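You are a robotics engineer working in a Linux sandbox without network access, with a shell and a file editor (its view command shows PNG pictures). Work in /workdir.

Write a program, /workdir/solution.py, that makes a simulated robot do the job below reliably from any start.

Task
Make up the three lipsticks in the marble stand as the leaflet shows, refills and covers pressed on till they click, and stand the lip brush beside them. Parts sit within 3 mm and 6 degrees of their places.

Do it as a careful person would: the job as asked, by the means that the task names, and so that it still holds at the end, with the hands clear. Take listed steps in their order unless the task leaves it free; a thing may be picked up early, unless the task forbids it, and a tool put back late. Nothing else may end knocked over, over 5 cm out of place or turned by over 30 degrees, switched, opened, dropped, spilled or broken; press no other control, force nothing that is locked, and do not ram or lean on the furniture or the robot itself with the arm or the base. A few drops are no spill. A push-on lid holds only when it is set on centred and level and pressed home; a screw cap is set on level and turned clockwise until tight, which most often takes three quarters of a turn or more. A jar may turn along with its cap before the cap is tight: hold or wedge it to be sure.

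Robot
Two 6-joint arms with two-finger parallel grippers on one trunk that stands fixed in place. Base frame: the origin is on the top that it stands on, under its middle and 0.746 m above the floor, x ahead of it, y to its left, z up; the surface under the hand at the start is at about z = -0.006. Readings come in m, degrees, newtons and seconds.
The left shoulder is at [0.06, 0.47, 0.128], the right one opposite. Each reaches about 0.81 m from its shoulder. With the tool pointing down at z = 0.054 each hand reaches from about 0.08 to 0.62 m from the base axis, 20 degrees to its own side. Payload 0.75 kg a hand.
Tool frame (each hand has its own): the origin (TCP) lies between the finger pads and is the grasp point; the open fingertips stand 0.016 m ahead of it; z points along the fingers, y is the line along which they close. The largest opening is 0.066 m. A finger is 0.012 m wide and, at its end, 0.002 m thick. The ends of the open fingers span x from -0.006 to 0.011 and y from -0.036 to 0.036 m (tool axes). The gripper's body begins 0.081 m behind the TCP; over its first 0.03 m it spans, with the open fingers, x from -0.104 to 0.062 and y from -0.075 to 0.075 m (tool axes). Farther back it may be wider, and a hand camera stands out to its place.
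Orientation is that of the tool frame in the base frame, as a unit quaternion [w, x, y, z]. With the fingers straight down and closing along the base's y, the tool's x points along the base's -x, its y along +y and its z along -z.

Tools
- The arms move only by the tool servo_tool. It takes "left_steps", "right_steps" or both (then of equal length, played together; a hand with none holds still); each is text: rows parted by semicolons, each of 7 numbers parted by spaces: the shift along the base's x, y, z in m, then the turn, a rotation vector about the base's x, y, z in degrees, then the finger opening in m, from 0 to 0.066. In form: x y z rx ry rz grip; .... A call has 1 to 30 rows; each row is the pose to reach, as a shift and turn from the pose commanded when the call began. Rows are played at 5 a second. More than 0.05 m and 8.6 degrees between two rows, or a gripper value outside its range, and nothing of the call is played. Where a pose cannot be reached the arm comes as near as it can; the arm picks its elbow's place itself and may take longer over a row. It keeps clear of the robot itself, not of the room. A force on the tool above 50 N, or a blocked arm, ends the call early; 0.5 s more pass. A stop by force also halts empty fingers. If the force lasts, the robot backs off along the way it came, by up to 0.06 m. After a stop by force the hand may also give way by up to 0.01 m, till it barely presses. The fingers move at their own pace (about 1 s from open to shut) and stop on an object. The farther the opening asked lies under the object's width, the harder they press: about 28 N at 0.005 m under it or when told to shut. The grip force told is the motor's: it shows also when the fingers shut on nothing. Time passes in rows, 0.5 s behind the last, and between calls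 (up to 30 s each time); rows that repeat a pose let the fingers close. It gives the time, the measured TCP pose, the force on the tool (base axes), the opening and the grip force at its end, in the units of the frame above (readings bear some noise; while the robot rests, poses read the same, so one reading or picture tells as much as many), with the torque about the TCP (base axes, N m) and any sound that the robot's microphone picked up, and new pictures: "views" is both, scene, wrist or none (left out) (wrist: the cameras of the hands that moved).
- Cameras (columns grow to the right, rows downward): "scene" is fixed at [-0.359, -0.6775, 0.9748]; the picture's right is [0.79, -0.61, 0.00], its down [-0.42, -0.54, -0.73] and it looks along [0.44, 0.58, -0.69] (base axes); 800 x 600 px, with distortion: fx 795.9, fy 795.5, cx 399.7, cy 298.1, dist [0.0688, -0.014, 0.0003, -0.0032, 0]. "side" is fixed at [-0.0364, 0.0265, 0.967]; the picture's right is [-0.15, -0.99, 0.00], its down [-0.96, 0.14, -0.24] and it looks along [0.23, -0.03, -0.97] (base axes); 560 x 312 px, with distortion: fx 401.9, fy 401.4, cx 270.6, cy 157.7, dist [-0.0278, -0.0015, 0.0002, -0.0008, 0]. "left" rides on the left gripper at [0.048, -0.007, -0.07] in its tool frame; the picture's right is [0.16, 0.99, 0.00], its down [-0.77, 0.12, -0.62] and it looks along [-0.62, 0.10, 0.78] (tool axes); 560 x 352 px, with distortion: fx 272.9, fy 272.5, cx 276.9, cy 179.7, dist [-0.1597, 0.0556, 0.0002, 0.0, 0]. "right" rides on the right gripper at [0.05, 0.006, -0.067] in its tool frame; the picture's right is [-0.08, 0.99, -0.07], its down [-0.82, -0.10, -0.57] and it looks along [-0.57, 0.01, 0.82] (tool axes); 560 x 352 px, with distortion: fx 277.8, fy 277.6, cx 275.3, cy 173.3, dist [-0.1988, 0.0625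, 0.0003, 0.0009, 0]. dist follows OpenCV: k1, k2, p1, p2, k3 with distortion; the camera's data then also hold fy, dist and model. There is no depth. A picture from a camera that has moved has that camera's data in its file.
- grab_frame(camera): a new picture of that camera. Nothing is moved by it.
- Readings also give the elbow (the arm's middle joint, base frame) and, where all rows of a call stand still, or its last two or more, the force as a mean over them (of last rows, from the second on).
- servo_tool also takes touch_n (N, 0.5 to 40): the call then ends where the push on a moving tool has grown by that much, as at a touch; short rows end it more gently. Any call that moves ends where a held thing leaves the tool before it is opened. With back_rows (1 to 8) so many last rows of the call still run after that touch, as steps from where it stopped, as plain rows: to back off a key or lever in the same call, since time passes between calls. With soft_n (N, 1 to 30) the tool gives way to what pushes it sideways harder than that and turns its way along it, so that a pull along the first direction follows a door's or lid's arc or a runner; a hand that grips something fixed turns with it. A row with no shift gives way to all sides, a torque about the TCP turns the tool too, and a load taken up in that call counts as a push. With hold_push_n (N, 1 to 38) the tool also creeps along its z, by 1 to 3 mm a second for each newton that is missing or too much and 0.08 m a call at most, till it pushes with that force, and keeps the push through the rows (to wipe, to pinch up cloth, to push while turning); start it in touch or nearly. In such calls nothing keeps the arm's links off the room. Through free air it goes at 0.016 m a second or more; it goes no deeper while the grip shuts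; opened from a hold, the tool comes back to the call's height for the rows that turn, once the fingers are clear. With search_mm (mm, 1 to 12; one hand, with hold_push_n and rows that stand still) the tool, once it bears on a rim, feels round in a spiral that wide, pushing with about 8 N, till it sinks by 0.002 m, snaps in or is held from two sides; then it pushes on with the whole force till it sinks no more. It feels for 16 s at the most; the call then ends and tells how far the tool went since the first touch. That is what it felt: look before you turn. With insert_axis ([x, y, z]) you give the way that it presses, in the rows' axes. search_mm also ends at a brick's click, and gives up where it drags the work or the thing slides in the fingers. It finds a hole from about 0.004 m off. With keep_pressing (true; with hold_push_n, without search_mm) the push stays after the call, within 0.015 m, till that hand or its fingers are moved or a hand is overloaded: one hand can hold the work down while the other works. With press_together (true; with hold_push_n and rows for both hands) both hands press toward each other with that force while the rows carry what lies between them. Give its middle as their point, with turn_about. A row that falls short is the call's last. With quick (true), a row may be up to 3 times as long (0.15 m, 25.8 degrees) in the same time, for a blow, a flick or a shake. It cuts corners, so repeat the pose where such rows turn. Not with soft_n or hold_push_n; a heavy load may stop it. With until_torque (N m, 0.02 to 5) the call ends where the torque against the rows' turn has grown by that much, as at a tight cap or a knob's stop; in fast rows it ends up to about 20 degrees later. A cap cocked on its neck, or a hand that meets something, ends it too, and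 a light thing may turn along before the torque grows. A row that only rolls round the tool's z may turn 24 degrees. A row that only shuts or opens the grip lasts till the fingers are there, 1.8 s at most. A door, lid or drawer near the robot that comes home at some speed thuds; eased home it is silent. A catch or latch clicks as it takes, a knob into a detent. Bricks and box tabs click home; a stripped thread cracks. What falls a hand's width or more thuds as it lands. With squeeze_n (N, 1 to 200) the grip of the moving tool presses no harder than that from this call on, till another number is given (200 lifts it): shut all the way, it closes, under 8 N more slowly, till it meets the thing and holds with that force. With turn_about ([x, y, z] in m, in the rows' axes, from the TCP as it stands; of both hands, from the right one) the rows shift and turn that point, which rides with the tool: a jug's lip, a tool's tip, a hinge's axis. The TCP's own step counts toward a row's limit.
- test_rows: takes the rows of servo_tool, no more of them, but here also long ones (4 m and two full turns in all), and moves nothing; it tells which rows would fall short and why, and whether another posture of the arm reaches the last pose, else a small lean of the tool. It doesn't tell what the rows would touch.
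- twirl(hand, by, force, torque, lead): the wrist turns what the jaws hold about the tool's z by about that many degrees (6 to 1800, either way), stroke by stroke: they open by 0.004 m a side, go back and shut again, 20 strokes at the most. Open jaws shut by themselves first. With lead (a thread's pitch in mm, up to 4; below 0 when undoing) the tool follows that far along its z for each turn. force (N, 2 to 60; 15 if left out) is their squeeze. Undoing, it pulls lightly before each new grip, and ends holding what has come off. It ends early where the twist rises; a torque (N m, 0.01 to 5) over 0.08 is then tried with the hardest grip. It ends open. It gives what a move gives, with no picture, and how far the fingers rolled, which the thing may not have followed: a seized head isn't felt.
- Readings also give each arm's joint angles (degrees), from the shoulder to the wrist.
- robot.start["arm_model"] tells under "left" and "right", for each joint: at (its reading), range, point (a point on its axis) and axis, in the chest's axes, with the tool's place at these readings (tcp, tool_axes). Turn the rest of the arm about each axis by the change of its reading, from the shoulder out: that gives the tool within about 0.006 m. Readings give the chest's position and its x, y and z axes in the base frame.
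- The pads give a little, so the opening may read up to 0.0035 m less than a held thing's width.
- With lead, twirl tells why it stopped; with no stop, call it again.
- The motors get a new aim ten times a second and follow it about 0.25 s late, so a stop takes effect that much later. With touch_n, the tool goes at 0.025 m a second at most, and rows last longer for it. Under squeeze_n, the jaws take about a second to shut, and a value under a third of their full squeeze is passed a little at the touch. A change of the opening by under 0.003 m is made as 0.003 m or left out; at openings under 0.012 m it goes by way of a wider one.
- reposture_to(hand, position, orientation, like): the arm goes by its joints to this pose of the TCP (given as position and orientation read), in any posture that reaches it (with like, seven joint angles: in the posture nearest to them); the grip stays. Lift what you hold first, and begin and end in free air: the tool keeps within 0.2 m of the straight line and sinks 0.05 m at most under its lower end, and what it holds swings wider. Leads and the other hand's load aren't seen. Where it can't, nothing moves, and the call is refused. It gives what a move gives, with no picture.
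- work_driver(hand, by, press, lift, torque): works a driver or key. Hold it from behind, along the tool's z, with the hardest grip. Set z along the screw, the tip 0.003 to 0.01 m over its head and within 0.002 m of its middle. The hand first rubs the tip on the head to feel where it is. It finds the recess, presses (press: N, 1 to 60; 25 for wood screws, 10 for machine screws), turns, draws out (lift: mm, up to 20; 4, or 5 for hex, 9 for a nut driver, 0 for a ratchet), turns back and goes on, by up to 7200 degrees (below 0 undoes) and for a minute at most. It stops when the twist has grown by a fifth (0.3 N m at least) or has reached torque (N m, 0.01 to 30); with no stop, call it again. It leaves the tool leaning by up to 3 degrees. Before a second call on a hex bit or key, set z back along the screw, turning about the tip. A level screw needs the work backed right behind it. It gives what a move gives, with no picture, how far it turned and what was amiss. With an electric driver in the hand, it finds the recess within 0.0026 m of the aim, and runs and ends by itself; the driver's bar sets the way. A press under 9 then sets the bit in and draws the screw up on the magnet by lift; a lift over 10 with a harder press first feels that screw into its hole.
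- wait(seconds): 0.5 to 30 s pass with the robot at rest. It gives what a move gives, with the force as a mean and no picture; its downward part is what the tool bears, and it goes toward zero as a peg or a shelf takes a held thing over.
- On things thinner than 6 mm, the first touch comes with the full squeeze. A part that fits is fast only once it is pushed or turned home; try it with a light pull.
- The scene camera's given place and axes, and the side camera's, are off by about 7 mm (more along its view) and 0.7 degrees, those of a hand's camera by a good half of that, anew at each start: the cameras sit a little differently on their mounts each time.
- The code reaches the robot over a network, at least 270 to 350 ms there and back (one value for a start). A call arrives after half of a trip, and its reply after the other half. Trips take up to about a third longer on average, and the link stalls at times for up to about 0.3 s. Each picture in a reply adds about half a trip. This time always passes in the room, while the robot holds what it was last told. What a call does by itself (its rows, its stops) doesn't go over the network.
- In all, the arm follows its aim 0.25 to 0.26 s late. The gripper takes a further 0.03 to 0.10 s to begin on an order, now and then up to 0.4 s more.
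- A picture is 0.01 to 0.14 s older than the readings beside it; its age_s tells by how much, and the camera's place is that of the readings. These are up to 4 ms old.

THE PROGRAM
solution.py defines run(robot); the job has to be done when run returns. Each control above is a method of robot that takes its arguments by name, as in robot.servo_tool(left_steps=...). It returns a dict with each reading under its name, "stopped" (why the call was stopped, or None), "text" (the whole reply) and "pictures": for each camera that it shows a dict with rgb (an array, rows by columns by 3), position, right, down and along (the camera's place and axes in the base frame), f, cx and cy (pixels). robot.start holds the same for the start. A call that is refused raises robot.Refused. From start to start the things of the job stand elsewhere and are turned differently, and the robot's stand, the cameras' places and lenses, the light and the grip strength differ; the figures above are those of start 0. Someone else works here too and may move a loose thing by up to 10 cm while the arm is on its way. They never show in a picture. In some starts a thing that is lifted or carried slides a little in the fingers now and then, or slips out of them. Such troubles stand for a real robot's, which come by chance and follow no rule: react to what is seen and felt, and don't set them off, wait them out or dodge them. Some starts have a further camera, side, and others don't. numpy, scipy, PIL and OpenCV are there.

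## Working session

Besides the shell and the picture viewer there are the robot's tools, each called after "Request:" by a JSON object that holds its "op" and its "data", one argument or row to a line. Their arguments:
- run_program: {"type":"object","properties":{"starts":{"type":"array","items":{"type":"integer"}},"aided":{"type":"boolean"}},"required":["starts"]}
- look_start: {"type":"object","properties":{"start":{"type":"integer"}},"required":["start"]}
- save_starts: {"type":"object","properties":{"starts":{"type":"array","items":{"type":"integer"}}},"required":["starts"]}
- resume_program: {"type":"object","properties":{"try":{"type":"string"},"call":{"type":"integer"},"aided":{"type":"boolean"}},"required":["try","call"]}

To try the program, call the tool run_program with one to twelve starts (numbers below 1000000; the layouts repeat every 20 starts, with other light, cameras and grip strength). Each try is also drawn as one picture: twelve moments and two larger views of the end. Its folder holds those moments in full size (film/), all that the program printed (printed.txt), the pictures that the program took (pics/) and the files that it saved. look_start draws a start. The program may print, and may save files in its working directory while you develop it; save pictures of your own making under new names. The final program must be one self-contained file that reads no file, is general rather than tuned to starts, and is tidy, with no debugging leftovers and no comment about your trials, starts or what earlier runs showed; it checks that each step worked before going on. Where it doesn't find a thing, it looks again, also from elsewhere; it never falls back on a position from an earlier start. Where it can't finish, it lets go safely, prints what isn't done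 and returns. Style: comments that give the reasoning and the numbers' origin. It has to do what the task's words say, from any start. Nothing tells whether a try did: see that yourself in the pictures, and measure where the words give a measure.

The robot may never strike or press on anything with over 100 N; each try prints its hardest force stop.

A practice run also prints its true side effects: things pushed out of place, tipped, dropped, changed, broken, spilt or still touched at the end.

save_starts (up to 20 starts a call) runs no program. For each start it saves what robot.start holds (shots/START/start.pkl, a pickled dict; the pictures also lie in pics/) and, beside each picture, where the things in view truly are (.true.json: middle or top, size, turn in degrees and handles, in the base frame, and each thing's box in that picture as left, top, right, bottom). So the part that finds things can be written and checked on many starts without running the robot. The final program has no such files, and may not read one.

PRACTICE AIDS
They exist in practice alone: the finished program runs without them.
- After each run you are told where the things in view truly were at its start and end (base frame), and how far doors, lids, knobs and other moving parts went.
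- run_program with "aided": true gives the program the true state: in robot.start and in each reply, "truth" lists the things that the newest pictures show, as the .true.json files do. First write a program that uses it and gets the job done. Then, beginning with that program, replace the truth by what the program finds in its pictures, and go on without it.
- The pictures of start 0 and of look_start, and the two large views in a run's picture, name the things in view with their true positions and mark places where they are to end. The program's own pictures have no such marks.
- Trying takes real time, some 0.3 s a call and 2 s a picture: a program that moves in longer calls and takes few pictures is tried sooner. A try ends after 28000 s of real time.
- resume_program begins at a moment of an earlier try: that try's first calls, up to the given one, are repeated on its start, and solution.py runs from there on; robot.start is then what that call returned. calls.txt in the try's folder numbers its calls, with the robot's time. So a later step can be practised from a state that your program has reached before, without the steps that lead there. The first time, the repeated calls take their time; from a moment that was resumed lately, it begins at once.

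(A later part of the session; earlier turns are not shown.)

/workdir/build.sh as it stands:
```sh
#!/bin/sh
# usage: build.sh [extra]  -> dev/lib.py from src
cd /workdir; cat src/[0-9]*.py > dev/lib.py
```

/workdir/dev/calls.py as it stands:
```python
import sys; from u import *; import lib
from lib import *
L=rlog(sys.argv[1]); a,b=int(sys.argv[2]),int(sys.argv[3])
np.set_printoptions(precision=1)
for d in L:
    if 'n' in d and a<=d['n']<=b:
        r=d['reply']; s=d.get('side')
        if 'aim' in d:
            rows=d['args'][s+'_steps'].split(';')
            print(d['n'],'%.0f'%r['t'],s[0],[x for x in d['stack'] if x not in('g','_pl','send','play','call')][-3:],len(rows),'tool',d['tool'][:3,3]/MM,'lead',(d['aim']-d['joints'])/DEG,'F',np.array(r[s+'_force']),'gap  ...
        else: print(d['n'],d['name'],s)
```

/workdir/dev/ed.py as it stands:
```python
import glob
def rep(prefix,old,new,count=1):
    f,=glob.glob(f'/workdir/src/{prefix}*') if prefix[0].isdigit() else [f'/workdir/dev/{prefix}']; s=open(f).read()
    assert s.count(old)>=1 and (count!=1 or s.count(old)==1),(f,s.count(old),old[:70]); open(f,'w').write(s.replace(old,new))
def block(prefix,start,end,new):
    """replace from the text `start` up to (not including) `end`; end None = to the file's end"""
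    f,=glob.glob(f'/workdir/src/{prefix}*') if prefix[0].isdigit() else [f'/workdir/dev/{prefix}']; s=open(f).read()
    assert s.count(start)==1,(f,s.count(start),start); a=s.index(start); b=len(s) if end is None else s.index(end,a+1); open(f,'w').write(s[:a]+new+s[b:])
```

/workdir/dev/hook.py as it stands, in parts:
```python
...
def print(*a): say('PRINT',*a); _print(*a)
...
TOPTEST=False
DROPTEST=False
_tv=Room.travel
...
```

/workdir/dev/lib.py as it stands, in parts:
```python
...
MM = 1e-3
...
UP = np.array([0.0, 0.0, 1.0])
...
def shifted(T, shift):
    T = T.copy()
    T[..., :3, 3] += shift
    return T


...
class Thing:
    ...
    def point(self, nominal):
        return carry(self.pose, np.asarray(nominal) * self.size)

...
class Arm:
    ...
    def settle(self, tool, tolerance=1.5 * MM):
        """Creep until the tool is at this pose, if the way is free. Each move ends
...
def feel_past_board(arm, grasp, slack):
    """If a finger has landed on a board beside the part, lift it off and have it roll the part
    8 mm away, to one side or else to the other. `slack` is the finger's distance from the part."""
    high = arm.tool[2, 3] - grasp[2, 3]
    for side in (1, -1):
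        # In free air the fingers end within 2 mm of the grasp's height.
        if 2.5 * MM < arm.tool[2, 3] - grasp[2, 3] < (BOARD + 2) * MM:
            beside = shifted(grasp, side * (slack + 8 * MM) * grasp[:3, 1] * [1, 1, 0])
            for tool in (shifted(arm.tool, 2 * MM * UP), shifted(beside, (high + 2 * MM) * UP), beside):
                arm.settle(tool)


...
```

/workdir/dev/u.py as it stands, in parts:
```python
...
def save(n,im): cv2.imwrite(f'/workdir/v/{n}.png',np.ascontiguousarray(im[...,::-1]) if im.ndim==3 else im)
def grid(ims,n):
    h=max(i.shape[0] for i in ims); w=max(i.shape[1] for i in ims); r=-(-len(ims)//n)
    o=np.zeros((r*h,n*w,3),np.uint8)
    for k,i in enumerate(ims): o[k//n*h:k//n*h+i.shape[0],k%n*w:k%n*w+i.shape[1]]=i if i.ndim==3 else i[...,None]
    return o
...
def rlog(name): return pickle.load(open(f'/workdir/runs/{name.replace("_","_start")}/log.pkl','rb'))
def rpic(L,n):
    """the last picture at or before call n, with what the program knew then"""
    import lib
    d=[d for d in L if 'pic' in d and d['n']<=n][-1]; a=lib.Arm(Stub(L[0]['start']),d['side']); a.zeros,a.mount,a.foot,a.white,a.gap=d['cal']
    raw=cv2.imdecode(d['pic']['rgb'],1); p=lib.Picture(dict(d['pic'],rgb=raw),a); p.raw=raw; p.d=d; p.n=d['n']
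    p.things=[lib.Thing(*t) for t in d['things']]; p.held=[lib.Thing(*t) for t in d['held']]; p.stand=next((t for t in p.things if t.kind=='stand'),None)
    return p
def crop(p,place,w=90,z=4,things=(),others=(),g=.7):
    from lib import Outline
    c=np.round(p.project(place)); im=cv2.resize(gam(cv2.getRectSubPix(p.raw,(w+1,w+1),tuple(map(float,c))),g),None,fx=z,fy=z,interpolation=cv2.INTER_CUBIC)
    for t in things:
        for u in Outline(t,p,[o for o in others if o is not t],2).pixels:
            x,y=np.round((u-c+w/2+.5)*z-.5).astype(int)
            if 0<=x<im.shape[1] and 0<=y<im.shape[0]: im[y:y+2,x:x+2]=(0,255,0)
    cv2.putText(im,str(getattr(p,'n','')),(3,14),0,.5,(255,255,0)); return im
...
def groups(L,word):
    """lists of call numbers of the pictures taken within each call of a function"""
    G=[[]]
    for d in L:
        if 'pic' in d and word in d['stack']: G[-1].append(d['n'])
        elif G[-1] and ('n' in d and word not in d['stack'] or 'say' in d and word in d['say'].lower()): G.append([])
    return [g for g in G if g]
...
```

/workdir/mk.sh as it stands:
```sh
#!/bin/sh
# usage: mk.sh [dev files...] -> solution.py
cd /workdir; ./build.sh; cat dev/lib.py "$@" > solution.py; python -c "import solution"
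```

```bash
cd /workdir/dev && python - <<'E'
from ed import *
rep('80',"for tool in (shifted(arm.tool, 2 * MM * UP), shifted(beside, (high + 2 * MM) * UP), beside):\n                arm.settle(tool)","for tool in (shifted(arm.tool, 3 * MM * UP), shifted(beside, (high + 3 * MM) * UP), beside):\n                arm.settle(tool, 2 * MM)")
rep('hook.py',"DROPTEST=False","DROPTEST=True")
E
cd .. && ./mk.sh dev/hook.py
```

```text
(no output)
```

Request:
{"op": "run_program", "data": {
  "starts": [23,24,25,26,28,29,31,32,34,38],
  "aided": true
}}

```text
start 23: the program ran to its end; ended at 2208 s after 956 calls; force stops 0; side effects: none; picture: runs/017_start23/film.png
truly, at the start (base frame, m): marble lipstick stand middle [0.182, -0.014, 0.01], turned 91.0 degrees; lipstick case middle [0.319, 0.211, 0.021], turned 119.0 degrees; lipstick case middle [0.369, 0.103, 0.007], turned 81.0 degrees; lipstick case middle [0.367, 0.2, 0.021], turned 120.0 degrees; lip brush middle [0.37, -0.082, 0.055], turned 95.0 degrees; lipstick refill middle [0.4, 0.054, 0.027], turned 176.0 degrees; lipstick cover middle [0.32, -0.198, 0.013], turned -3.0 degrees; lipstick refill middle [0.38, -0.037, 0.027], turned 107.0 degrees; lipstick cover middle [0.173, -0.136, 0.007], turned -3.0 degrees; lipstick refill middle [0.313, -0.003, 0.002], turned 69.0 degrees; lipstick cover middle [0.18, -0.22, 0.013], turned 175.0 degrees; refill rack middle [0.385, -0.014, 0.005], turned -102.0 degrees; lipstick leaflet middle [0.55, -0.049, 0.127], turned -93.0 degrees; case board middle [0.289, 0.181, -0.002], turned -95.0 degrees; cover board middle [0.226, -0.208, -0.002], turned -87.0 degrees
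truly, at the end (base frame, m): marble lipstick stand middle [0.182, -0.013, 0.01], turned 91.0 degrees; lipstick case middle [0.184, -0.075, 0.03], turned -90.0 degrees; lipstick case middle [0.183, -0.031, 0.03], turned 0.0 degrees; lipstick case middle [0.182, 0.013, 0.03], turned -180.0 degrees; lip brush middle [0.182, 0.053, 0.059], turned 158.0 degrees; lipstick cover middle [0.184, -0.075, 0.068], turned 90.0 degrees; lipstick refill middle [0.183, -0.031, 0.061], turned 151.0 degrees; lipstick cover middle [0.183, -0.031, 0.068], turned 0.0 degrees; lipstick refill middle [0.182, 0.013, 0.061], turned 140.0 degrees; lipstick cover middle [0.182, 0.013, 0.068], turned 0.0 degrees; cover board middle [0.226, -0.208, -0.002], turned -87.0 degrees; case board middle [0.289, 0.18, -0.002], turned -95.0 degrees
Setback: the pink refill slipped out of the fingers.
Setback: the pink refill is no longer where it was.
Setback: the teal cover slipped out of the fingers.
The three lipsticks are made up, and the brush stands beside them.
real 1710s

start 24: the program ran to its end; ended at 1962 s after 881 calls; force stops 0; side effects: none; picture: runs/017_start24/film.png
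truly, at the start (base frame, m): marble lipstick stand middle [0.152, 0.039, 0.01], turned 52.0 degrees; lipstick case middle [0.184, 0.247, 0.021], turned -60.0 degrees; lipstick case middle [0.205, 0.164, 0.015], turned 151.0 degrees; lipstick case middle [0.116, 0.246, 0.021], turned -11.0 degrees; lip brush middle [0.317, 0.003, 0.051], turned 8.0 degrees; lipstick refill middle [0.323, 0.045, 0.026], turned 88.0 degrees; lipstick cover middle [0.283, -0.077, 0.007], turned -92.0 degrees; lipstick refill middle [0.264, 0.121, 0.003], turned -91.0 degrees; lipstick cover middle [0.161, -0.091, 0.013], turned -114.0 degrees; lipstick refill middle [0.271, 0.049, 0.003], turned 100.0 degrees; lipstick cover middle [0.252, -0.143, 0.013], turned -108.0 degrees; lipstick leaflet middle [0.492, 0.049, 0.129], turned -88.0 degrees; refill rack middle [0.326, 0.066, 0.006], turned -98.0 degrees; cover board middle [0.23, -0.137, -0.001], turned -129.0 degrees; case board middle [0.207, 0.228, -0.001], turned -84.0 degrees
truly, at the end (base frame, m): marble lipstick stand middle [0.152, 0.036, 0.01], turned 51.0 degrees; lipstick case middle [0.116, -0.009, 0.028], turned -40.0 degrees; lipstick case middle [0.141, 0.023, 0.028], turned 141.0 degrees; lipstick case middle [0.167, 0.054, 0.028], turned 142.0 degrees; lip brush middle [0.19, 0.083, 0.055], turned -58.0 degrees; lipstick refill middle [0.116, -0.009, 0.057], turned 153.0 degrees; lipstick cover middle [0.116, -0.009, 0.064], turned -41.0 degrees; lipstick refill middle [0.141, 0.023, 0.057], turned 69.0 degrees; lipstick cover middle [0.141, 0.023, 0.064], turned -39.0 degrees; lipstick refill middle [0.167, 0.054, 0.057], turned 68.0 degrees; lipstick cover middle [0.167, 0.054, 0.064], turned 53.0 degrees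; case board middle [0.206, 0.229, -0.001], turned -84.0 degrees
Setback: the black brush slipped out of the fingers.
Setback: the black brush is no longer where it was.
The three lipsticks are made up, and the brush stands beside them.
real 1481s

start 25: the program ran to its end; ended at 1686 s after 635 calls; force stops 0; side effects: none; picture: runs/017_start25/film.png
truly, at the start (base frame, m): marble lipstick stand middle [0.226, 0.013, 0.006], turned -18.0 degrees; lipstick case middle [0.35, 0.219, 0.016], turned 30.0 degrees; lipstick case middle [0.178, 0.195, 0.016], turned 72.0 degrees; lipstick case middle [0.188, 0.118, 0.01], turned 96.0 degrees; lip brush middle [0.349, -0.084, 0.046], turned -19.0 degrees; lipstick refill middle [0.355, -0.001, 0.021], turned 33.0 degrees; lipstick cover middle [0.379, -0.184, 0.009], turned 2.0 degrees; lipstick refill middle [0.352, -0.042, 0.021], turned 62.0 degrees; lipstick cover middle [0.173, -0.174, 0.009], turned 171.0 degrees; lipstick refill middle [0.358, 0.04, 0.021], turned 30.0 degrees; lipstick cover middle [0.283, -0.194, 0.009], turned -114.0 degrees; refill rack middle [0.353, -0.022, 0.001], turned -94.0 degrees; lipstick leaflet middle [0.547, -0.04, 0.124], turned -88.0 degrees; case board middle [0.263, 0.19, -0.005], turned -85.0 degrees; cover board middle [0.277, -0.176, -0.005], turned -93.0 degrees
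truly, at the end (base frame, m): marble lipstick stand middle [0.226, 0.012, 0.006], turned -18.0 degrees; lipstick case middle [0.172, 0.03, 0.023], turned -109.0 degrees; lipstick case middle [0.218, 0.01, 0.031], turned -57.0 degrees; lipstick case middle [0.188, 0.118, 0.01], turned 96.0 degrees; lip brush middle [0.349, -0.084, 0.046], turned -19.0 degrees; lipstick refill middle [0.355, -0.001, 0.021], turned 33.0 degrees; lipstick cover middle [0.379, -0.184, 0.009], turned 2.0 degrees; lipstick refill middle [0.352, -0.042, 0.021], turned 62.0 degrees; lipstick cover middle [0.173, -0.174, 0.009], turned 171.0 degrees; lipstick refill middle [0.358, 0.04, 0.021], turned 30.0 degrees; lipstick cover middle [0.283, -0.194, 0.009], turned -114.0 degrees; case board middle [0.263, 0.19, -0.005], turned -85.0 degrees; cover board middle [0.277, -0.176, -0.005], turned -93.0 degrees
Setback: the white case slipped out of the fingers.
Setback: a case is not to be seen.
Setback: a case is not to be seen.
Setback: a case is not to be seen.
Setback: a case is not to be seen.
Setback: a case is not to be seen.
Setback: a case is not to be seen.
Setback: a case is not to be seen.
Not in place: white case, navy case, pink refill, red refill, purple refill, teal cover, white cover, navy cover, black brush.
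real 1193s

start 26: the program ran to its end; ended at 2300 s after 1003 calls; force stops 0; side effects: none; picture: runs/017_start26/film.png
truly, at the start (base frame, m): marble lipstick stand middle [0.156, 0.039, 0.011], turned -93.0 degrees; lipstick case middle [0.324, 0.184, 0.021], turned 111.0 degrees; lipstick case middle [0.273, 0.229, 0.021], turned 87.0 degrees; lipstick case middle [0.228, 0.239, 0.021], turned -93.0 degrees; lip brush middle [0.332, -0.033, 0.053], turned -150.0 degrees; lipstick refill middle [0.273, 0.018, 0.004], turned -81.0 degrees; lipstick cover middle [0.278, -0.104, 0.008], turned 142.0 degrees; lipstick refill middle [0.335, 0.01, 0.027], turned 170.0 degrees; lipstick cover middle [0.096, -0.121, 0.013], turned 157.0 degrees; lipstick refill middle [0.339, 0.095, 0.027], turned 130.0 degrees; lipstick cover middle [0.189, -0.188, 0.014], turned -61.0 degrees; refill rack middle [0.336, 0.031, 0.006], turned -93.0 degrees; cover board middle [0.211, -0.165, 0.0], turned -113.0 degrees; lipstick leaflet middle [0.511, -0.024, 0.129], turned -94.0 degrees; case board middle [0.219, 0.208, 0.0], turned -92.0 degrees
truly, at the end (base frame, m): marble lipstick stand middle [0.156, 0.041, 0.011], turned -94.0 degrees; lipstick case middle [0.161, 0.099, 0.029], turned -4.0 degrees; lipstick case middle [0.158, 0.058, 0.029], turned 176.0 degrees; lipstick case middle [0.155, 0.018, 0.029], turned -5.0 degrees; lip brush middle [0.152, -0.02, 0.056], turned 123.0 degrees; lipstick refill middle [0.161, 0.099, 0.058], turned 153.0 degrees; lipstick cover middle [0.161, 0.099, 0.065], turned -4.0 degrees; lipstick refill middle [0.158, 0.058, 0.058], turned -90.0 degrees; lipstick cover middle [0.158, 0.058, 0.065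], turned -94.0 degrees; lipstick refill middle [0.155, 0.018, 0.058], turned -51.0 degrees; lipstick cover middle [0.155, 0.018, 0.065], turned -95.0 degrees; case board middle [0.22, 0.206, 0.0], turned -93.0 degrees; cover board middle [0.211, -0.164, 0.0], turned -114.0 degrees
Setback: the red refill slipped out of the fingers.
Setback: the navy cover slipped out of the fingers.
Setback: the white cover slipped out of the fingers.
Setback: a cover is not to be seen.
The three lipsticks are made up, and the brush stands beside them.
real 1748s

start 28: the program ran to its end; ended at 1680 s after 640 calls; force stops 0; side effects: none; picture: runs/017_start28/film.png
truly, at the start (base frame, m): marble lipstick stand middle [0.136, -0.014, 0.006], turned -99.0 degrees; lipstick case middle [0.325, 0.175, 0.016], turned 28.0 degrees; lipstick case middle [0.288, 0.16, 0.016], turned 30.0 degrees; lipstick case middle [0.221, 0.177, 0.016], turned 75.0 degrees; lip brush middle [0.258, -0.103, 0.049], turned 9.0 degrees; lipstick refill middle [0.316, -0.097, -0.002], turned -115.0 degrees; lipstick cover middle [0.156, -0.145, 0.006], turned 84.0 degrees; lipstick refill middle [0.267, -0.014, 0.022], turned -40.0 degrees; lipstick cover middle [0.067, -0.181, 0.008], turned 160.0 degrees; lipstick refill middle [0.272, 0.031, 0.022], turned 137.0 degrees; lipstick cover middle [0.27, -0.216, 0.008], turned -3.0 degrees; lipstick leaflet middle [0.459, -0.062, 0.123], turned -97.0 degrees; refill rack middle [0.265, -0.036, 0.0], turned -96.0 degrees; case board middle [0.236, 0.141, -0.007], turned -91.0 degrees; cover board middle [0.166, -0.198, -0.007], turned -96.0 degrees
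truly, at the end (base frame, m): marble lipstick stand middle [0.136, -0.013, 0.006], turned -99.0 degrees; lipstick case middle [0.145, 0.047, 0.024], turned 81.0 degrees; lipstick case middle [0.138, 0.0, 0.029], turned -9.0 degrees; lipstick case middle [0.221, 0.177, 0.016], turned 75.0 degrees; lip brush middle [0.258, -0.103, 0.049], turned 9.0 degrees; lipstick refill middle [0.316, -0.097, -0.002], turned -115.0 degrees; lipstick cover middle [0.156, -0.145, 0.006], turned 84.0 degrees; lipstick refill middle [0.267, -0.014, 0.022], turned -40.0 degrees; lipstick cover middle [0.067, -0.181, 0.008], turned 160.0 degrees; lipstick refill middle [0.272, 0.031, 0.022], turned 137.0 degrees; lipstick cover middle [0.27, -0.216, 0.008], turned -3.0 degrees; cover board middle [0.166, -0.198, -0.007], turned -96.0 degrees
Setback: the white case slipped out of the fingers.
Setback: a case is not to be seen.
Setback: a case is not to be seen.
Setback: a case is not to be seen.
Setback: a case is not to be seen.
Setback: a case is not to be seen.
Setback: a case is not to be seen.
Setback: a case is not to be seen.
Not in place: white case, teal case, red refill, pink refill, purple refill, navy cover, white cover, teal cover, black brush.
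real 1208s

start 29: the program ran to its end; ended at 2187 s after 985 calls; force stops 0; side effects: none; picture: runs/017_start29/film.png
truly, at the start (base frame, m): marble lipstick stand middle [0.169, -0.032, 0.013], turned -53.0 degrees; lipstick case middle [0.197, 0.193, 0.024], turned -66.0 degrees; lipstick case middle [0.321, 0.15, 0.024], turned 75.0 degrees; lipstick case middle [0.185, 0.098, 0.018], turned -141.0 degrees; lip brush middle [0.301, -0.133, 0.056], turned 96.0 degrees; lipstick refill middle [0.333, -0.003, 0.03], turned 93.0 degrees; lipstick cover middle [0.28, -0.246, 0.016], turned -118.0 degrees; lipstick refill middle [0.312, -0.09, 0.03], turned -179.0 degrees; lipstick cover middle [0.121, -0.214, 0.016], turned -130.0 degrees; lipstick refill middle [0.322, -0.046, 0.03], turned 127.0 degrees; lipstick cover middle [0.178, -0.204, 0.016], turned 163.0 degrees; cover board middle [0.209, -0.219, 0.001], turned -110.0 degrees; refill rack middle [0.317, -0.068, 0.008], turned -104.0 degrees; lipstick leaflet middle [0.484, -0.067, 0.131], turned -92.0 degrees; case board middle [0.231, 0.154, 0.001], turned -102.0 degrees
truly, at the end (base frame, m): marble lipstick stand middle [0.169, -0.03, 0.013], turned -53.0 degrees; lipstick case middle [0.132, 0.019, 0.032], turned 37.0 degrees; lipstick case middle [0.158, -0.015, 0.032], turned -143.0 degrees; lipstick case middle [0.184, -0.049, 0.032], turned -142.0 degrees; lip brush middle [0.207, -0.082, 0.06], turned 85.0 degrees; lipstick refill middle [0.132, 0.019, 0.062], turned -59.0 degrees; lipstick cover middle [0.132, 0.019, 0.069], turned 37.0 degrees; lipstick refill middle [0.158, -0.015, 0.062], turned -48.0 degrees; lipstick cover middle [0.158,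 -0.015, 0.069], turned -53.0 degrees; lipstick refill middle [0.184, -0.049, 0.062], turned 11.0 degrees; lipstick cover middle [0.184, -0.049, 0.069], turned -141.0 degrees; cover board middle [0.209, -0.219, 0.001], turned -110.0 degrees; case board middle [0.231, 0.154, 0.001], turned -102.0 degrees
Setback: the teal case slipped out of the fingers.
Setback: the pink refill slipped out of the fingers.
Setback: the teal cover slipped out of the fingers.
Setback: the black brush slipped out of the fingers.
The three lipsticks are made up, and the brush stands beside them.
real 1650s

start 31: the program ran to its end; ended at 2143 s after 974 calls; force stops 0; side effects: none; picture: runs/017_start31/film.png
truly, at the start (base frame, m): marble lipstick stand middle [0.196, -0.027, 0.013], turned -28.0 degrees; lipstick case middle [0.174, 0.243, 0.024], turned 155.0 degrees; lipstick case middle [0.214, 0.193, 0.024], turned 162.0 degrees; lipstick case middle [0.286, 0.23, 0.024], turned 153.0 degrees; lip brush middle [0.328, -0.037, 0.052], turned 26.0 degrees; lipstick refill middle [0.325, 0.045, 0.028], turned 40.0 degrees; lipstick cover middle [0.271, -0.201, 0.017], turned 158.0 degrees; lipstick refill middle [0.373, -0.027, 0.006], turned 73.0 degrees; lipstick cover middle [0.192, -0.169, 0.017], turned 33.0 degrees; lipstick refill middle [0.324, 0.085, 0.028], turned 164.0 degrees; lipstick cover middle [0.313, -0.11, 0.01], turned -82.0 degrees; refill rack middle [0.326, 0.024, 0.008], turned -88.0 degrees; lipstick leaflet middle [0.519, 0.005, 0.132], turned -90.0 degrees; case board middle [0.232, 0.206, 0.002], turned -93.0 degrees; cover board middle [0.238, -0.174, 0.002], turned -102.0 degrees
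truly, at the end (base frame, m): marble lipstick stand middle [0.198, -0.025, 0.013], turned -28.0 degrees; lipstick case middle [0.148, 0.001, 0.03], turned 152.0 degrees; lipstick case middle [0.183, -0.018, 0.03], turned -118.0 degrees; lipstick case middle [0.217, -0.036, 0.03], turned 61.0 degrees; lip brush middle [0.249, -0.053, 0.056], turned -136.0 degrees; lipstick refill middle [0.148, 0.001, 0.058], turned -42.0 degrees; lipstick cover middle [0.148, 0.001, 0.064], turned -29.0 degrees; lipstick refill middle [0.183, -0.018, 0.058], turned 84.0 degrees; lipstick cover middle [0.183, -0.018, 0.064], turned 152.0 degrees; lipstick refill middle [0.217, -0.036, 0.058], turned -94.0 degrees; lipstick cover middle [0.217, -0.036, 0.064], turned -30.0 degrees; case board middle [0.232, 0.206, 0.002], turned -93.0 degrees; cover board middle [0.238, -0.174, 0.002], turned -102.0 degrees
Setback: the red refill slipped out of the fingers.
Setback: the white cover slipped out of the fingers.
Setback: the black brush slipped out of the fingers.
The three lipsticks are made up, and the brush stands beside them.
real 1674s

start 32: the program ran to its end; ended at 2544 s after 1123 calls; force stops 1, the hardest at 62 N; side effects: none; picture: runs/017_start32/film.png
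truly, at the start (base frame, m): marble lipstick stand middle [0.169, -0.016, 0.009], turned 114.0 degrees; lipstick case middle [0.162, 0.175, 0.019], turned 144.0 degrees; lipstick case middle [0.195, 0.228, 0.013], turned 69.0 degrees; lipstick case middle [0.366, 0.232, 0.005], turned 169.0 degrees; lip brush middle [0.306, -0.083, 0.054], turned -112.0 degrees; lipstick refill middle [0.317, 0.01, 0.026], turned -144.0 degrees; lipstick cover middle [0.185, -0.192, 0.011], turned 50.0 degrees; lipstick refill middle [0.361, -0.02, 0.001], turned 156.0 degrees; lipstick cover middle [0.132, -0.151, 0.011], turned 109.0 degrees; lipstick refill middle [0.32, 0.095, 0.001], turned -98.0 degrees; lipstick cover middle [0.308, -0.227, 0.011], turned 10.0 degrees; refill rack middle [0.314, -0.013, 0.003], turned -97.0 degrees; case board middle [0.264, 0.166, -0.005], turned -94.0 degrees; lipstick leaflet middle [0.506, -0.09, 0.125], turned -97.0 degrees; cover board middle [0.217, -0.213, -0.005], turned 74.0 degrees
truly, at the end (base frame, m): marble lipstick stand middle [0.172, -0.009, 0.009], turned 115.0 degrees; lipstick case middle [0.2, -0.066, 0.028], turned 25.0 degrees; lipstick case middle [0.18, -0.026, 0.028], turned -154.0 degrees; lipstick case middle [0.162, 0.015, 0.028], turned -65.0 degrees; lip brush middle [0.144, 0.051, 0.058], turned 41.0 degrees; lipstick refill middle [0.2, -0.066, 0.06], turned 129.0 degrees; lipstick cover middle [0.2, -0.066, 0.067], turned -155.0 degrees; lipstick refill middle [0.18, -0.026, 0.06], turned -153.0 degrees; lipstick cover middle [0.18, -0.026, 0.067], turned 26.0 degrees; lipstick refill middle [0.162, 0.015, 0.06], turned 36.0 degrees; lipstick cover middle [0.162, 0.015, 0.067], turned -65.0 degrees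; cover board middle [0.217, -0.213, -0.005], turned 74.0 degrees; case board middle [0.264, 0.166, -0.005], turned -94.0 degrees
Setback: the pink refill slipped out of the fingers.
Setback: the white cover slipped out of the fingers.
Setback: stopped in row 7 (right hand): the force on the tool passed its limit at 62 N (the readings are from after the stop); the commanded pose is now the measured one.
Setback: the black brush slipped out of the fingers.
The three lipsticks are made up, and the brush stands beside them.
real 1957s

start 34: the program ran to its end; ended at 2420 s after 1089 calls; force stops 0; side effects: none; picture: runs/017_start34/film.png
truly, at the start (base frame, m): marble lipstick stand middle [0.178, -0.05, 0.01], turned -42.0 degrees; lipstick case middle [0.173, 0.097, 0.017], turned 100.0 degrees; lipstick case middle [0.322, 0.146, 0.02], turned 161.0 degrees; lipstick case middle [0.252, 0.207, 0.017], turned 71.0 degrees; lip brush middle [0.336, -0.104, 0.054], turned -48.0 degrees; lipstick refill middle [0.386, 0.045, 0.002], turned -92.0 degrees; lipstick cover middle [0.189, -0.206, 0.013], turned 100.0 degrees; lipstick refill middle [0.337, -0.058, 0.027], turned 132.0 degrees; lipstick cover middle [0.121, -0.143, 0.01], turned 130.0 degrees; lipstick refill middle [0.301, -0.004, 0.002], turned -94.0 degrees; lipstick cover middle [0.32, -0.23, 0.013], turned -50.0 degrees; refill rack middle [0.337, -0.035, 0.005], turned -91.0 degrees; case board middle [0.269, 0.15, -0.003], turned -93.0 degrees; lipstick leaflet middle [0.525, -0.016, 0.127], turned -97.0 degrees; cover board middle [0.242, -0.205, -0.003], turned -100.0 degrees
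truly, at the end (base frame, m): marble lipstick stand middle [0.18, -0.044, 0.01], turned -43.0 degrees; lipstick case middle [0.135, -0.001, 0.029], turned -134.0 degrees; lipstick case middle [0.167, -0.03, 0.029], turned 47.0 degrees; lipstick case middle [0.199, -0.06, 0.029], turned -43.0 degrees; lip brush middle [0.228, -0.088, 0.058], turned -85.0 degrees; lipstick refill middle [0.135, -0.001, 0.061], turned 48.0 degrees; lipstick cover middle [0.135, -0.001, 0.068], turned -44.0 degrees; lipstick refill middle [0.167, -0.03, 0.061], turned -58.0 degrees; lipstick cover middle [0.167, -0.03, 0.068], turned -133.0 degrees; lipstick refill middle [0.199, -0.06, 0.061], turned -90.0 degrees; lipstick cover middle [0.199, -0.06, 0.068], turned -133.0 degrees; cover board middle [0.242, -0.205, -0.003], turned -100.0 degrees
Setback: the white case slipped out of the fingers.
Setback: the teal cover is not home.
Setback: the white cover slipped out of the fingers.
Setback: the black brush slipped out of the fingers.
The three lipsticks are made up, and the brush stands beside them.
real 1844s

start 38: the program ran to its end; ended at 2671 s after 1138 calls; force stops 0; side effects: none; picture: runs/017_start38/film.png
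truly, at the start (base frame, m): marble lipstick stand middle [0.194, 0.038, 0.014], turned -24.0 degrees; lipstick case middle [0.401, 0.233, 0.011], turned 175.0 degrees; lipstick case middle [0.168, 0.233, 0.018], turned -29.0 degrees; lipstick case middle [0.336, 0.188, 0.024], turned 12.0 degrees; lip brush middle [0.364, -0.057, 0.055], turned -156.0 degrees; lipstick refill middle [0.312, 0.017, 0.006], turned -113.0 degrees; lipstick cover middle [0.266, -0.168, 0.016], turned -15.0 degrees; lipstick refill middle [0.367, -0.013, 0.03], turned -150.0 degrees; lipstick cover middle [0.213, -0.135, 0.016], turned 77.0 degrees; lipstick refill middle [0.353, 0.12, 0.006], turned 180.0 degrees; lipstick cover middle [0.367, -0.166, 0.015], turned -2.0 degrees; refill rack middle [0.369, 0.008, 0.009], turned -94.0 degrees; cover board middle [0.26, -0.144, 0.002], turned -92.0 degrees; lipstick leaflet middle [0.537, -0.023, 0.131], turned -92.0 degrees; case board middle [0.276, 0.199, 0.002], turned -73.0 degrees
truly, at the end (base frame, m): marble lipstick stand middle [0.194, 0.043, 0.014], turned -24.0 degrees; lipstick case middle [0.14, 0.066, 0.032], turned -114.0 degrees; lipstick case middle [0.178, 0.05, 0.032], turned -114.0 degrees; lipstick case middle [0.216, 0.034, 0.032], turned -24.0 degrees; lip brush middle [0.251, 0.018, 0.059], turned 170.0 degrees; lipstick refill middle [0.14, 0.066, 0.061], turned -2.0 degrees; lipstick cover middle [0.14, 0.066, 0.068], turned -25.0 degrees; lipstick refill middle [0.178, 0.05, 0.061], turned -75.0 degrees; lipstick cover middle [0.178, 0.05, 0.068], turned -25.0 degrees; lipstick refill middle [0.216, 0.034, 0.061], turned 130.0 degrees; lipstick cover middle [0.216, 0.034, 0.068], turned -25.0 degrees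; case board middle [0.275, 0.2, 0.002], turned -73.0 degrees
Setback: the white case slipped out of the fingers.
Setback: the pink refill slipped out of the fingers.
Setback: the teal cover slipped out of the fingers.
Setback: the black brush slipped out of the fingers.
The three lipsticks are made up, and the brush stands beside them.
real 1993s
```

```bash
cd /workdir/dev && export OMP_NUM_THREADS=1 OPENBLAS_NUM_THREADS=1 && cat > t36.py <<'E'
from u import *
import lib
ims=[]
for run in ('017_25','017_28'):
  L=rlog(run); print([d['say'] for d in L if 'say' in d and ('DROP' in d['say'] or 'SURVEY' in d['say'])][:4])
  g=groups(L,'report')[0]
  for n in g:
    p=rpic(L,n); ims.append(crop(p,p.stand.point([-.018,0,.01]),120,3))
  print([(t['centre'],t['yaw'],t['tilt'],t['foot_top_z']) for t in p.d['reply']['truth'] if t['name'].endswith(('case','stand'))])
save('a',grid(ims,3))
E
python t36.py; grep -B8 -A6 STOPPED ../runs/017_start32/say.txt | cut -c1-230
```

```text
['[115 328s] SURVEY stand 0.57 leaf 0.72 rack 0.43 re 0.80 re 0.79 re 0.72 br 0.77 ca 0.76 co 0.71 co 0.69 ca 0.65 co 0.61 ca 0.42', '[199 516s] DROP white case late', '[252 644s] SURVEY stand 0.63 leaf 0.70 rack 0.61 re 0.79 re 0.79 re 0.79 br 0.82 co 0.72 co 0.71 ca 0.67 co 0.65', '[308 794s] SURVEY stand 0.65 leaf 0.74 rack 0.57 re 0.75 re 0.76 re 0.74 br 0.82 co 0.70 co 0.68 ca 0.65 co 0.59']
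[([0.226, 0.012, 0.006], -18.0, 0, [-0.008, 0.02]), ([0.172, 0.03, 0.023], -109.0, 0, [0.005, 0.042]), ([0.218, 0.01, 0.031], -57.0, 90, [0.02, 0.043]), ([0.188, 0.118, 0.01], 96.0, 0, [-0.008, 0.028])]
['[103 273s] SURVEY stand 0.75 leaf 0.71 rack 0.60 re 0.79 re 0.75 br 0.79 co 0.74 ca 0.71 re 0.69 co 0.69 co 0.69 ca 0.56 ca 0.47', '[185 466s] DROP white case late', '[242 601s] SURVEY stand 0.65 leaf 0.71 rack 0.64 re 0.78 re 0.71 br 0.80 ca 0.73 co 0.68 co 0.65 re 0.62 co 0.62', '[299 750s] SURVEY stand 0.67 leaf 0.69 rack 0.61 re 0.78 re 0.78 br 0.82 ca 0.74 co 0.68 co 0.66 re 0.64 co 0.63']
[([0.136, -0.013, 0.006], -99.0, 0, [-0.01, 0.021]), ([0.145, 0.047, 0.024], 81.0, 0, [0.004, 0.044]), ([0.138, 0.0, 0.029], -9.0, 46, [0.007, 0.052]), ([0.221, 0.177, 0.016], 75.0, 0, [-0.004, 0.036])]
[779 1721s]  gap 24.6 of 25.5
[781 1729s] DROP white cover late
[782 1731s] SOUND heard thud
[783 1733s] PRINT Setback: the white cover slipped out of the fingers.
[841 1897s] SURVEY stand 0.63 leaf 0.71 rack 0.62 br 0.81 co 0.70
[849 1917s] inspect cover [250.4 -280.3 7.9] 0.67 [0.1 -0.4 0.0] lean 90 (0.00 -0.03 0.88)
[849 1917s] PLAN white cover direct right c6.4 lean 33 -60 w25
[853 1926s]  look 0.72 [0.1 0.2 -0.8 -0.0 -0.0 0.3]
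[855 1930s] STOPPED stopped in row 7 (right hand): the force on the tool passed its limit at 62 N (the readings are from after the stop); the commanded pose is now the measured one ['creep', 'play', '_pl', 'send']
[855 1930s] PRINT Setback: stopped in row 7 (right hand): the force on the tool passed its limit at 62 N (the readings are from after the stop); the commanded pose is now the measured one.
[899 2025s] SURVEY stand 0.62 leaf 0.71 rack 0.65 br 0.82 co 0.62
[907 2062s] inspect cover [250.4 -276.6 4.8] 0.62 [-0.0 -0.2 0.4] lean 90 (0.01 -0.02 0.91)
[907 2062s] PLAN white cover MOVE right c0.9 lean 0 -0 w25
[911 2074s]  look 0.58 [0.5 -0.6 -0.3 -0.0 -0.0 0.0]
[916 2085s]  gap 24.6 of 25.5
```

View /workdir/v/a.png

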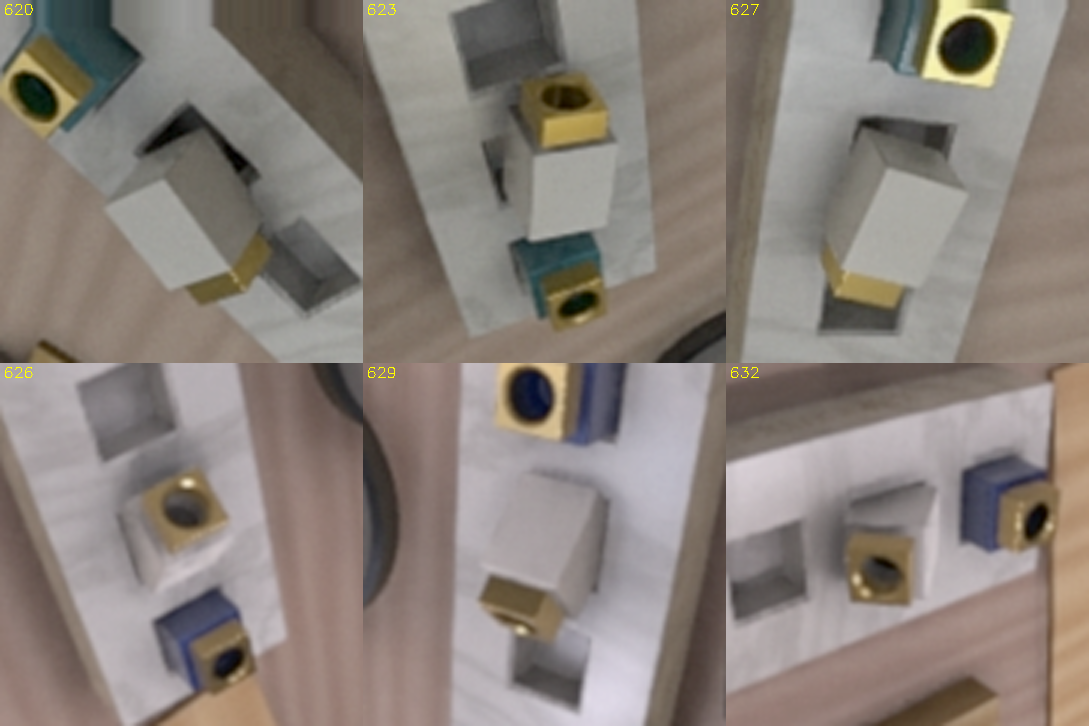

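```bash
cd /workdir/dev && export OMP_NUM_THREADS=1 OPENBLAS_NUM_THREADS=1 && grep -H -E "slipped|left the|leaves" ../runs/01[0-6]_*/say.txt | cut -c1-200; grep -E -B3 "slipped" ../runs/017_start26/say.txt | cut -c1-150; python calls.py 017_32 852 857; cat > t36.py <<'E'
from u import *
import lib
ims=[]
L=rlog('017_32')
for n in groups(L,'inspect')[[g[-1] for g in groups(L,'inspect')].index(849)]+[853]:
    p=rpic(L,n); part=[t for t in p.things if t.kind=='cover'][-1]; ims.append(crop(p,part.place,140,2.5,[part]))
print(part.pose,p.d['table'],[(t['centre'],t['yaw'],t['tilt'],t['foot_top_z']) for t in p.d['reply']['truth'] if t['name'].endswith(('cover','board'))])
save('a',grid(ims,4))
E
python t36.py
```

```text
[322 752s]  look 0.56 [-0.6 -0.7 -0.3 -0.0 0.0 -0.9]
[330 768s]  gap 12.9 of 14.6
[330 768s] DROP red refill early
[332 774s] PRINT Setback: the red refill slipped out of the fingers.
--
[512 1184s]  look 0.78 [-0.4 -0.1 -0.6 0.0 -0.0 0.1]
[518 1196s]  gap 22.2 of 23.3
[518 1196s] DROP navy cover early
[520 1203s] PRINT Setback: the navy cover slipped out of the fingers.
--
[734 1685s]  look 0.65 [-0.5 -0.2 -0.4 -0.0 -0.0 -0.5]
[740 1697s]  gap 22.2 of 23.4
[744 1711s] STOPPED stopped in row 4 (right hand): the held thing left the tool; the commanded pose is now the measured one ['follow', 'play', '_pl', 
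[744 1711s] PRINT Setback: the white cover slipped out of the fingers.
852 1926 r ['reach', 'come_down', 'follow'] 4 tool [ 277.7 -288.5   54.1] lead [ 0.2 -0.3  0.1  0.4  0.1 -0.1] F [ 0.6 -0.1  1.9] gap 37.0   
853 grab_frame right
854 1928 r ['reach', 'settle', 'creep'] 5 tool [ 274.3 -286.8   40.5] lead [ 0.1 -0.2  0.3  0.5 -0.2 -0.1] F [ 1.3 -0.2  1. ] gap 37.0   
855 1930 r ['reach', 'settle', 'creep'] 7 tool [ 277.1 -286.5   36.5] lead [0. 0. 0. 0. 0. 0.] F [-0.9 -1.3  5.5] gap 37.0  stopped in row 7 (right hand): the force on the tool passed  
856 1932 r ['back_off', 'relax', 'press'] 2 tool [ 277.3 -286.1   36.8] lead [-0.1 -0.8 -0.1  0.  -0.3  0. ] F [-1.4 -2.2  0.3] gap 37.3   
857 1933 r ['run', 'back_off', 'set_fingers'] 2 tool [ 278.2 -286.2   37.3] lead [-0.1 -0.6 -0.2  0.2 -0.1 -0.1] F [ 1.4  0.9 -1.3] gap 45.1   
[[ 0.0421  0.2082  0.9772  0.2505]
 [ 0.2135  0.9536 -0.2123 -0.2807]
 [-0.976   0.2175 -0.0043  0.0079]
 [ 0.      0.      0.      1.    ]] -0.008230371173247153 [([0.199, -0.068, 0.067], -155.0, 0, [0.04, 0.095]), ([0.247, -0.28, 0.008], 77.0, 90, [-0.007, 0.023]), ([0.161, 0.013, 0.067], -65.0, 0, [0.04, 0.095]), ([0.217, -0.213, -0.005], 74.0, 180, [-0.007, -0.002]), ([0.264, 0.166, -0.005], -94.0, 0, [-0.007, -0.002])]
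```

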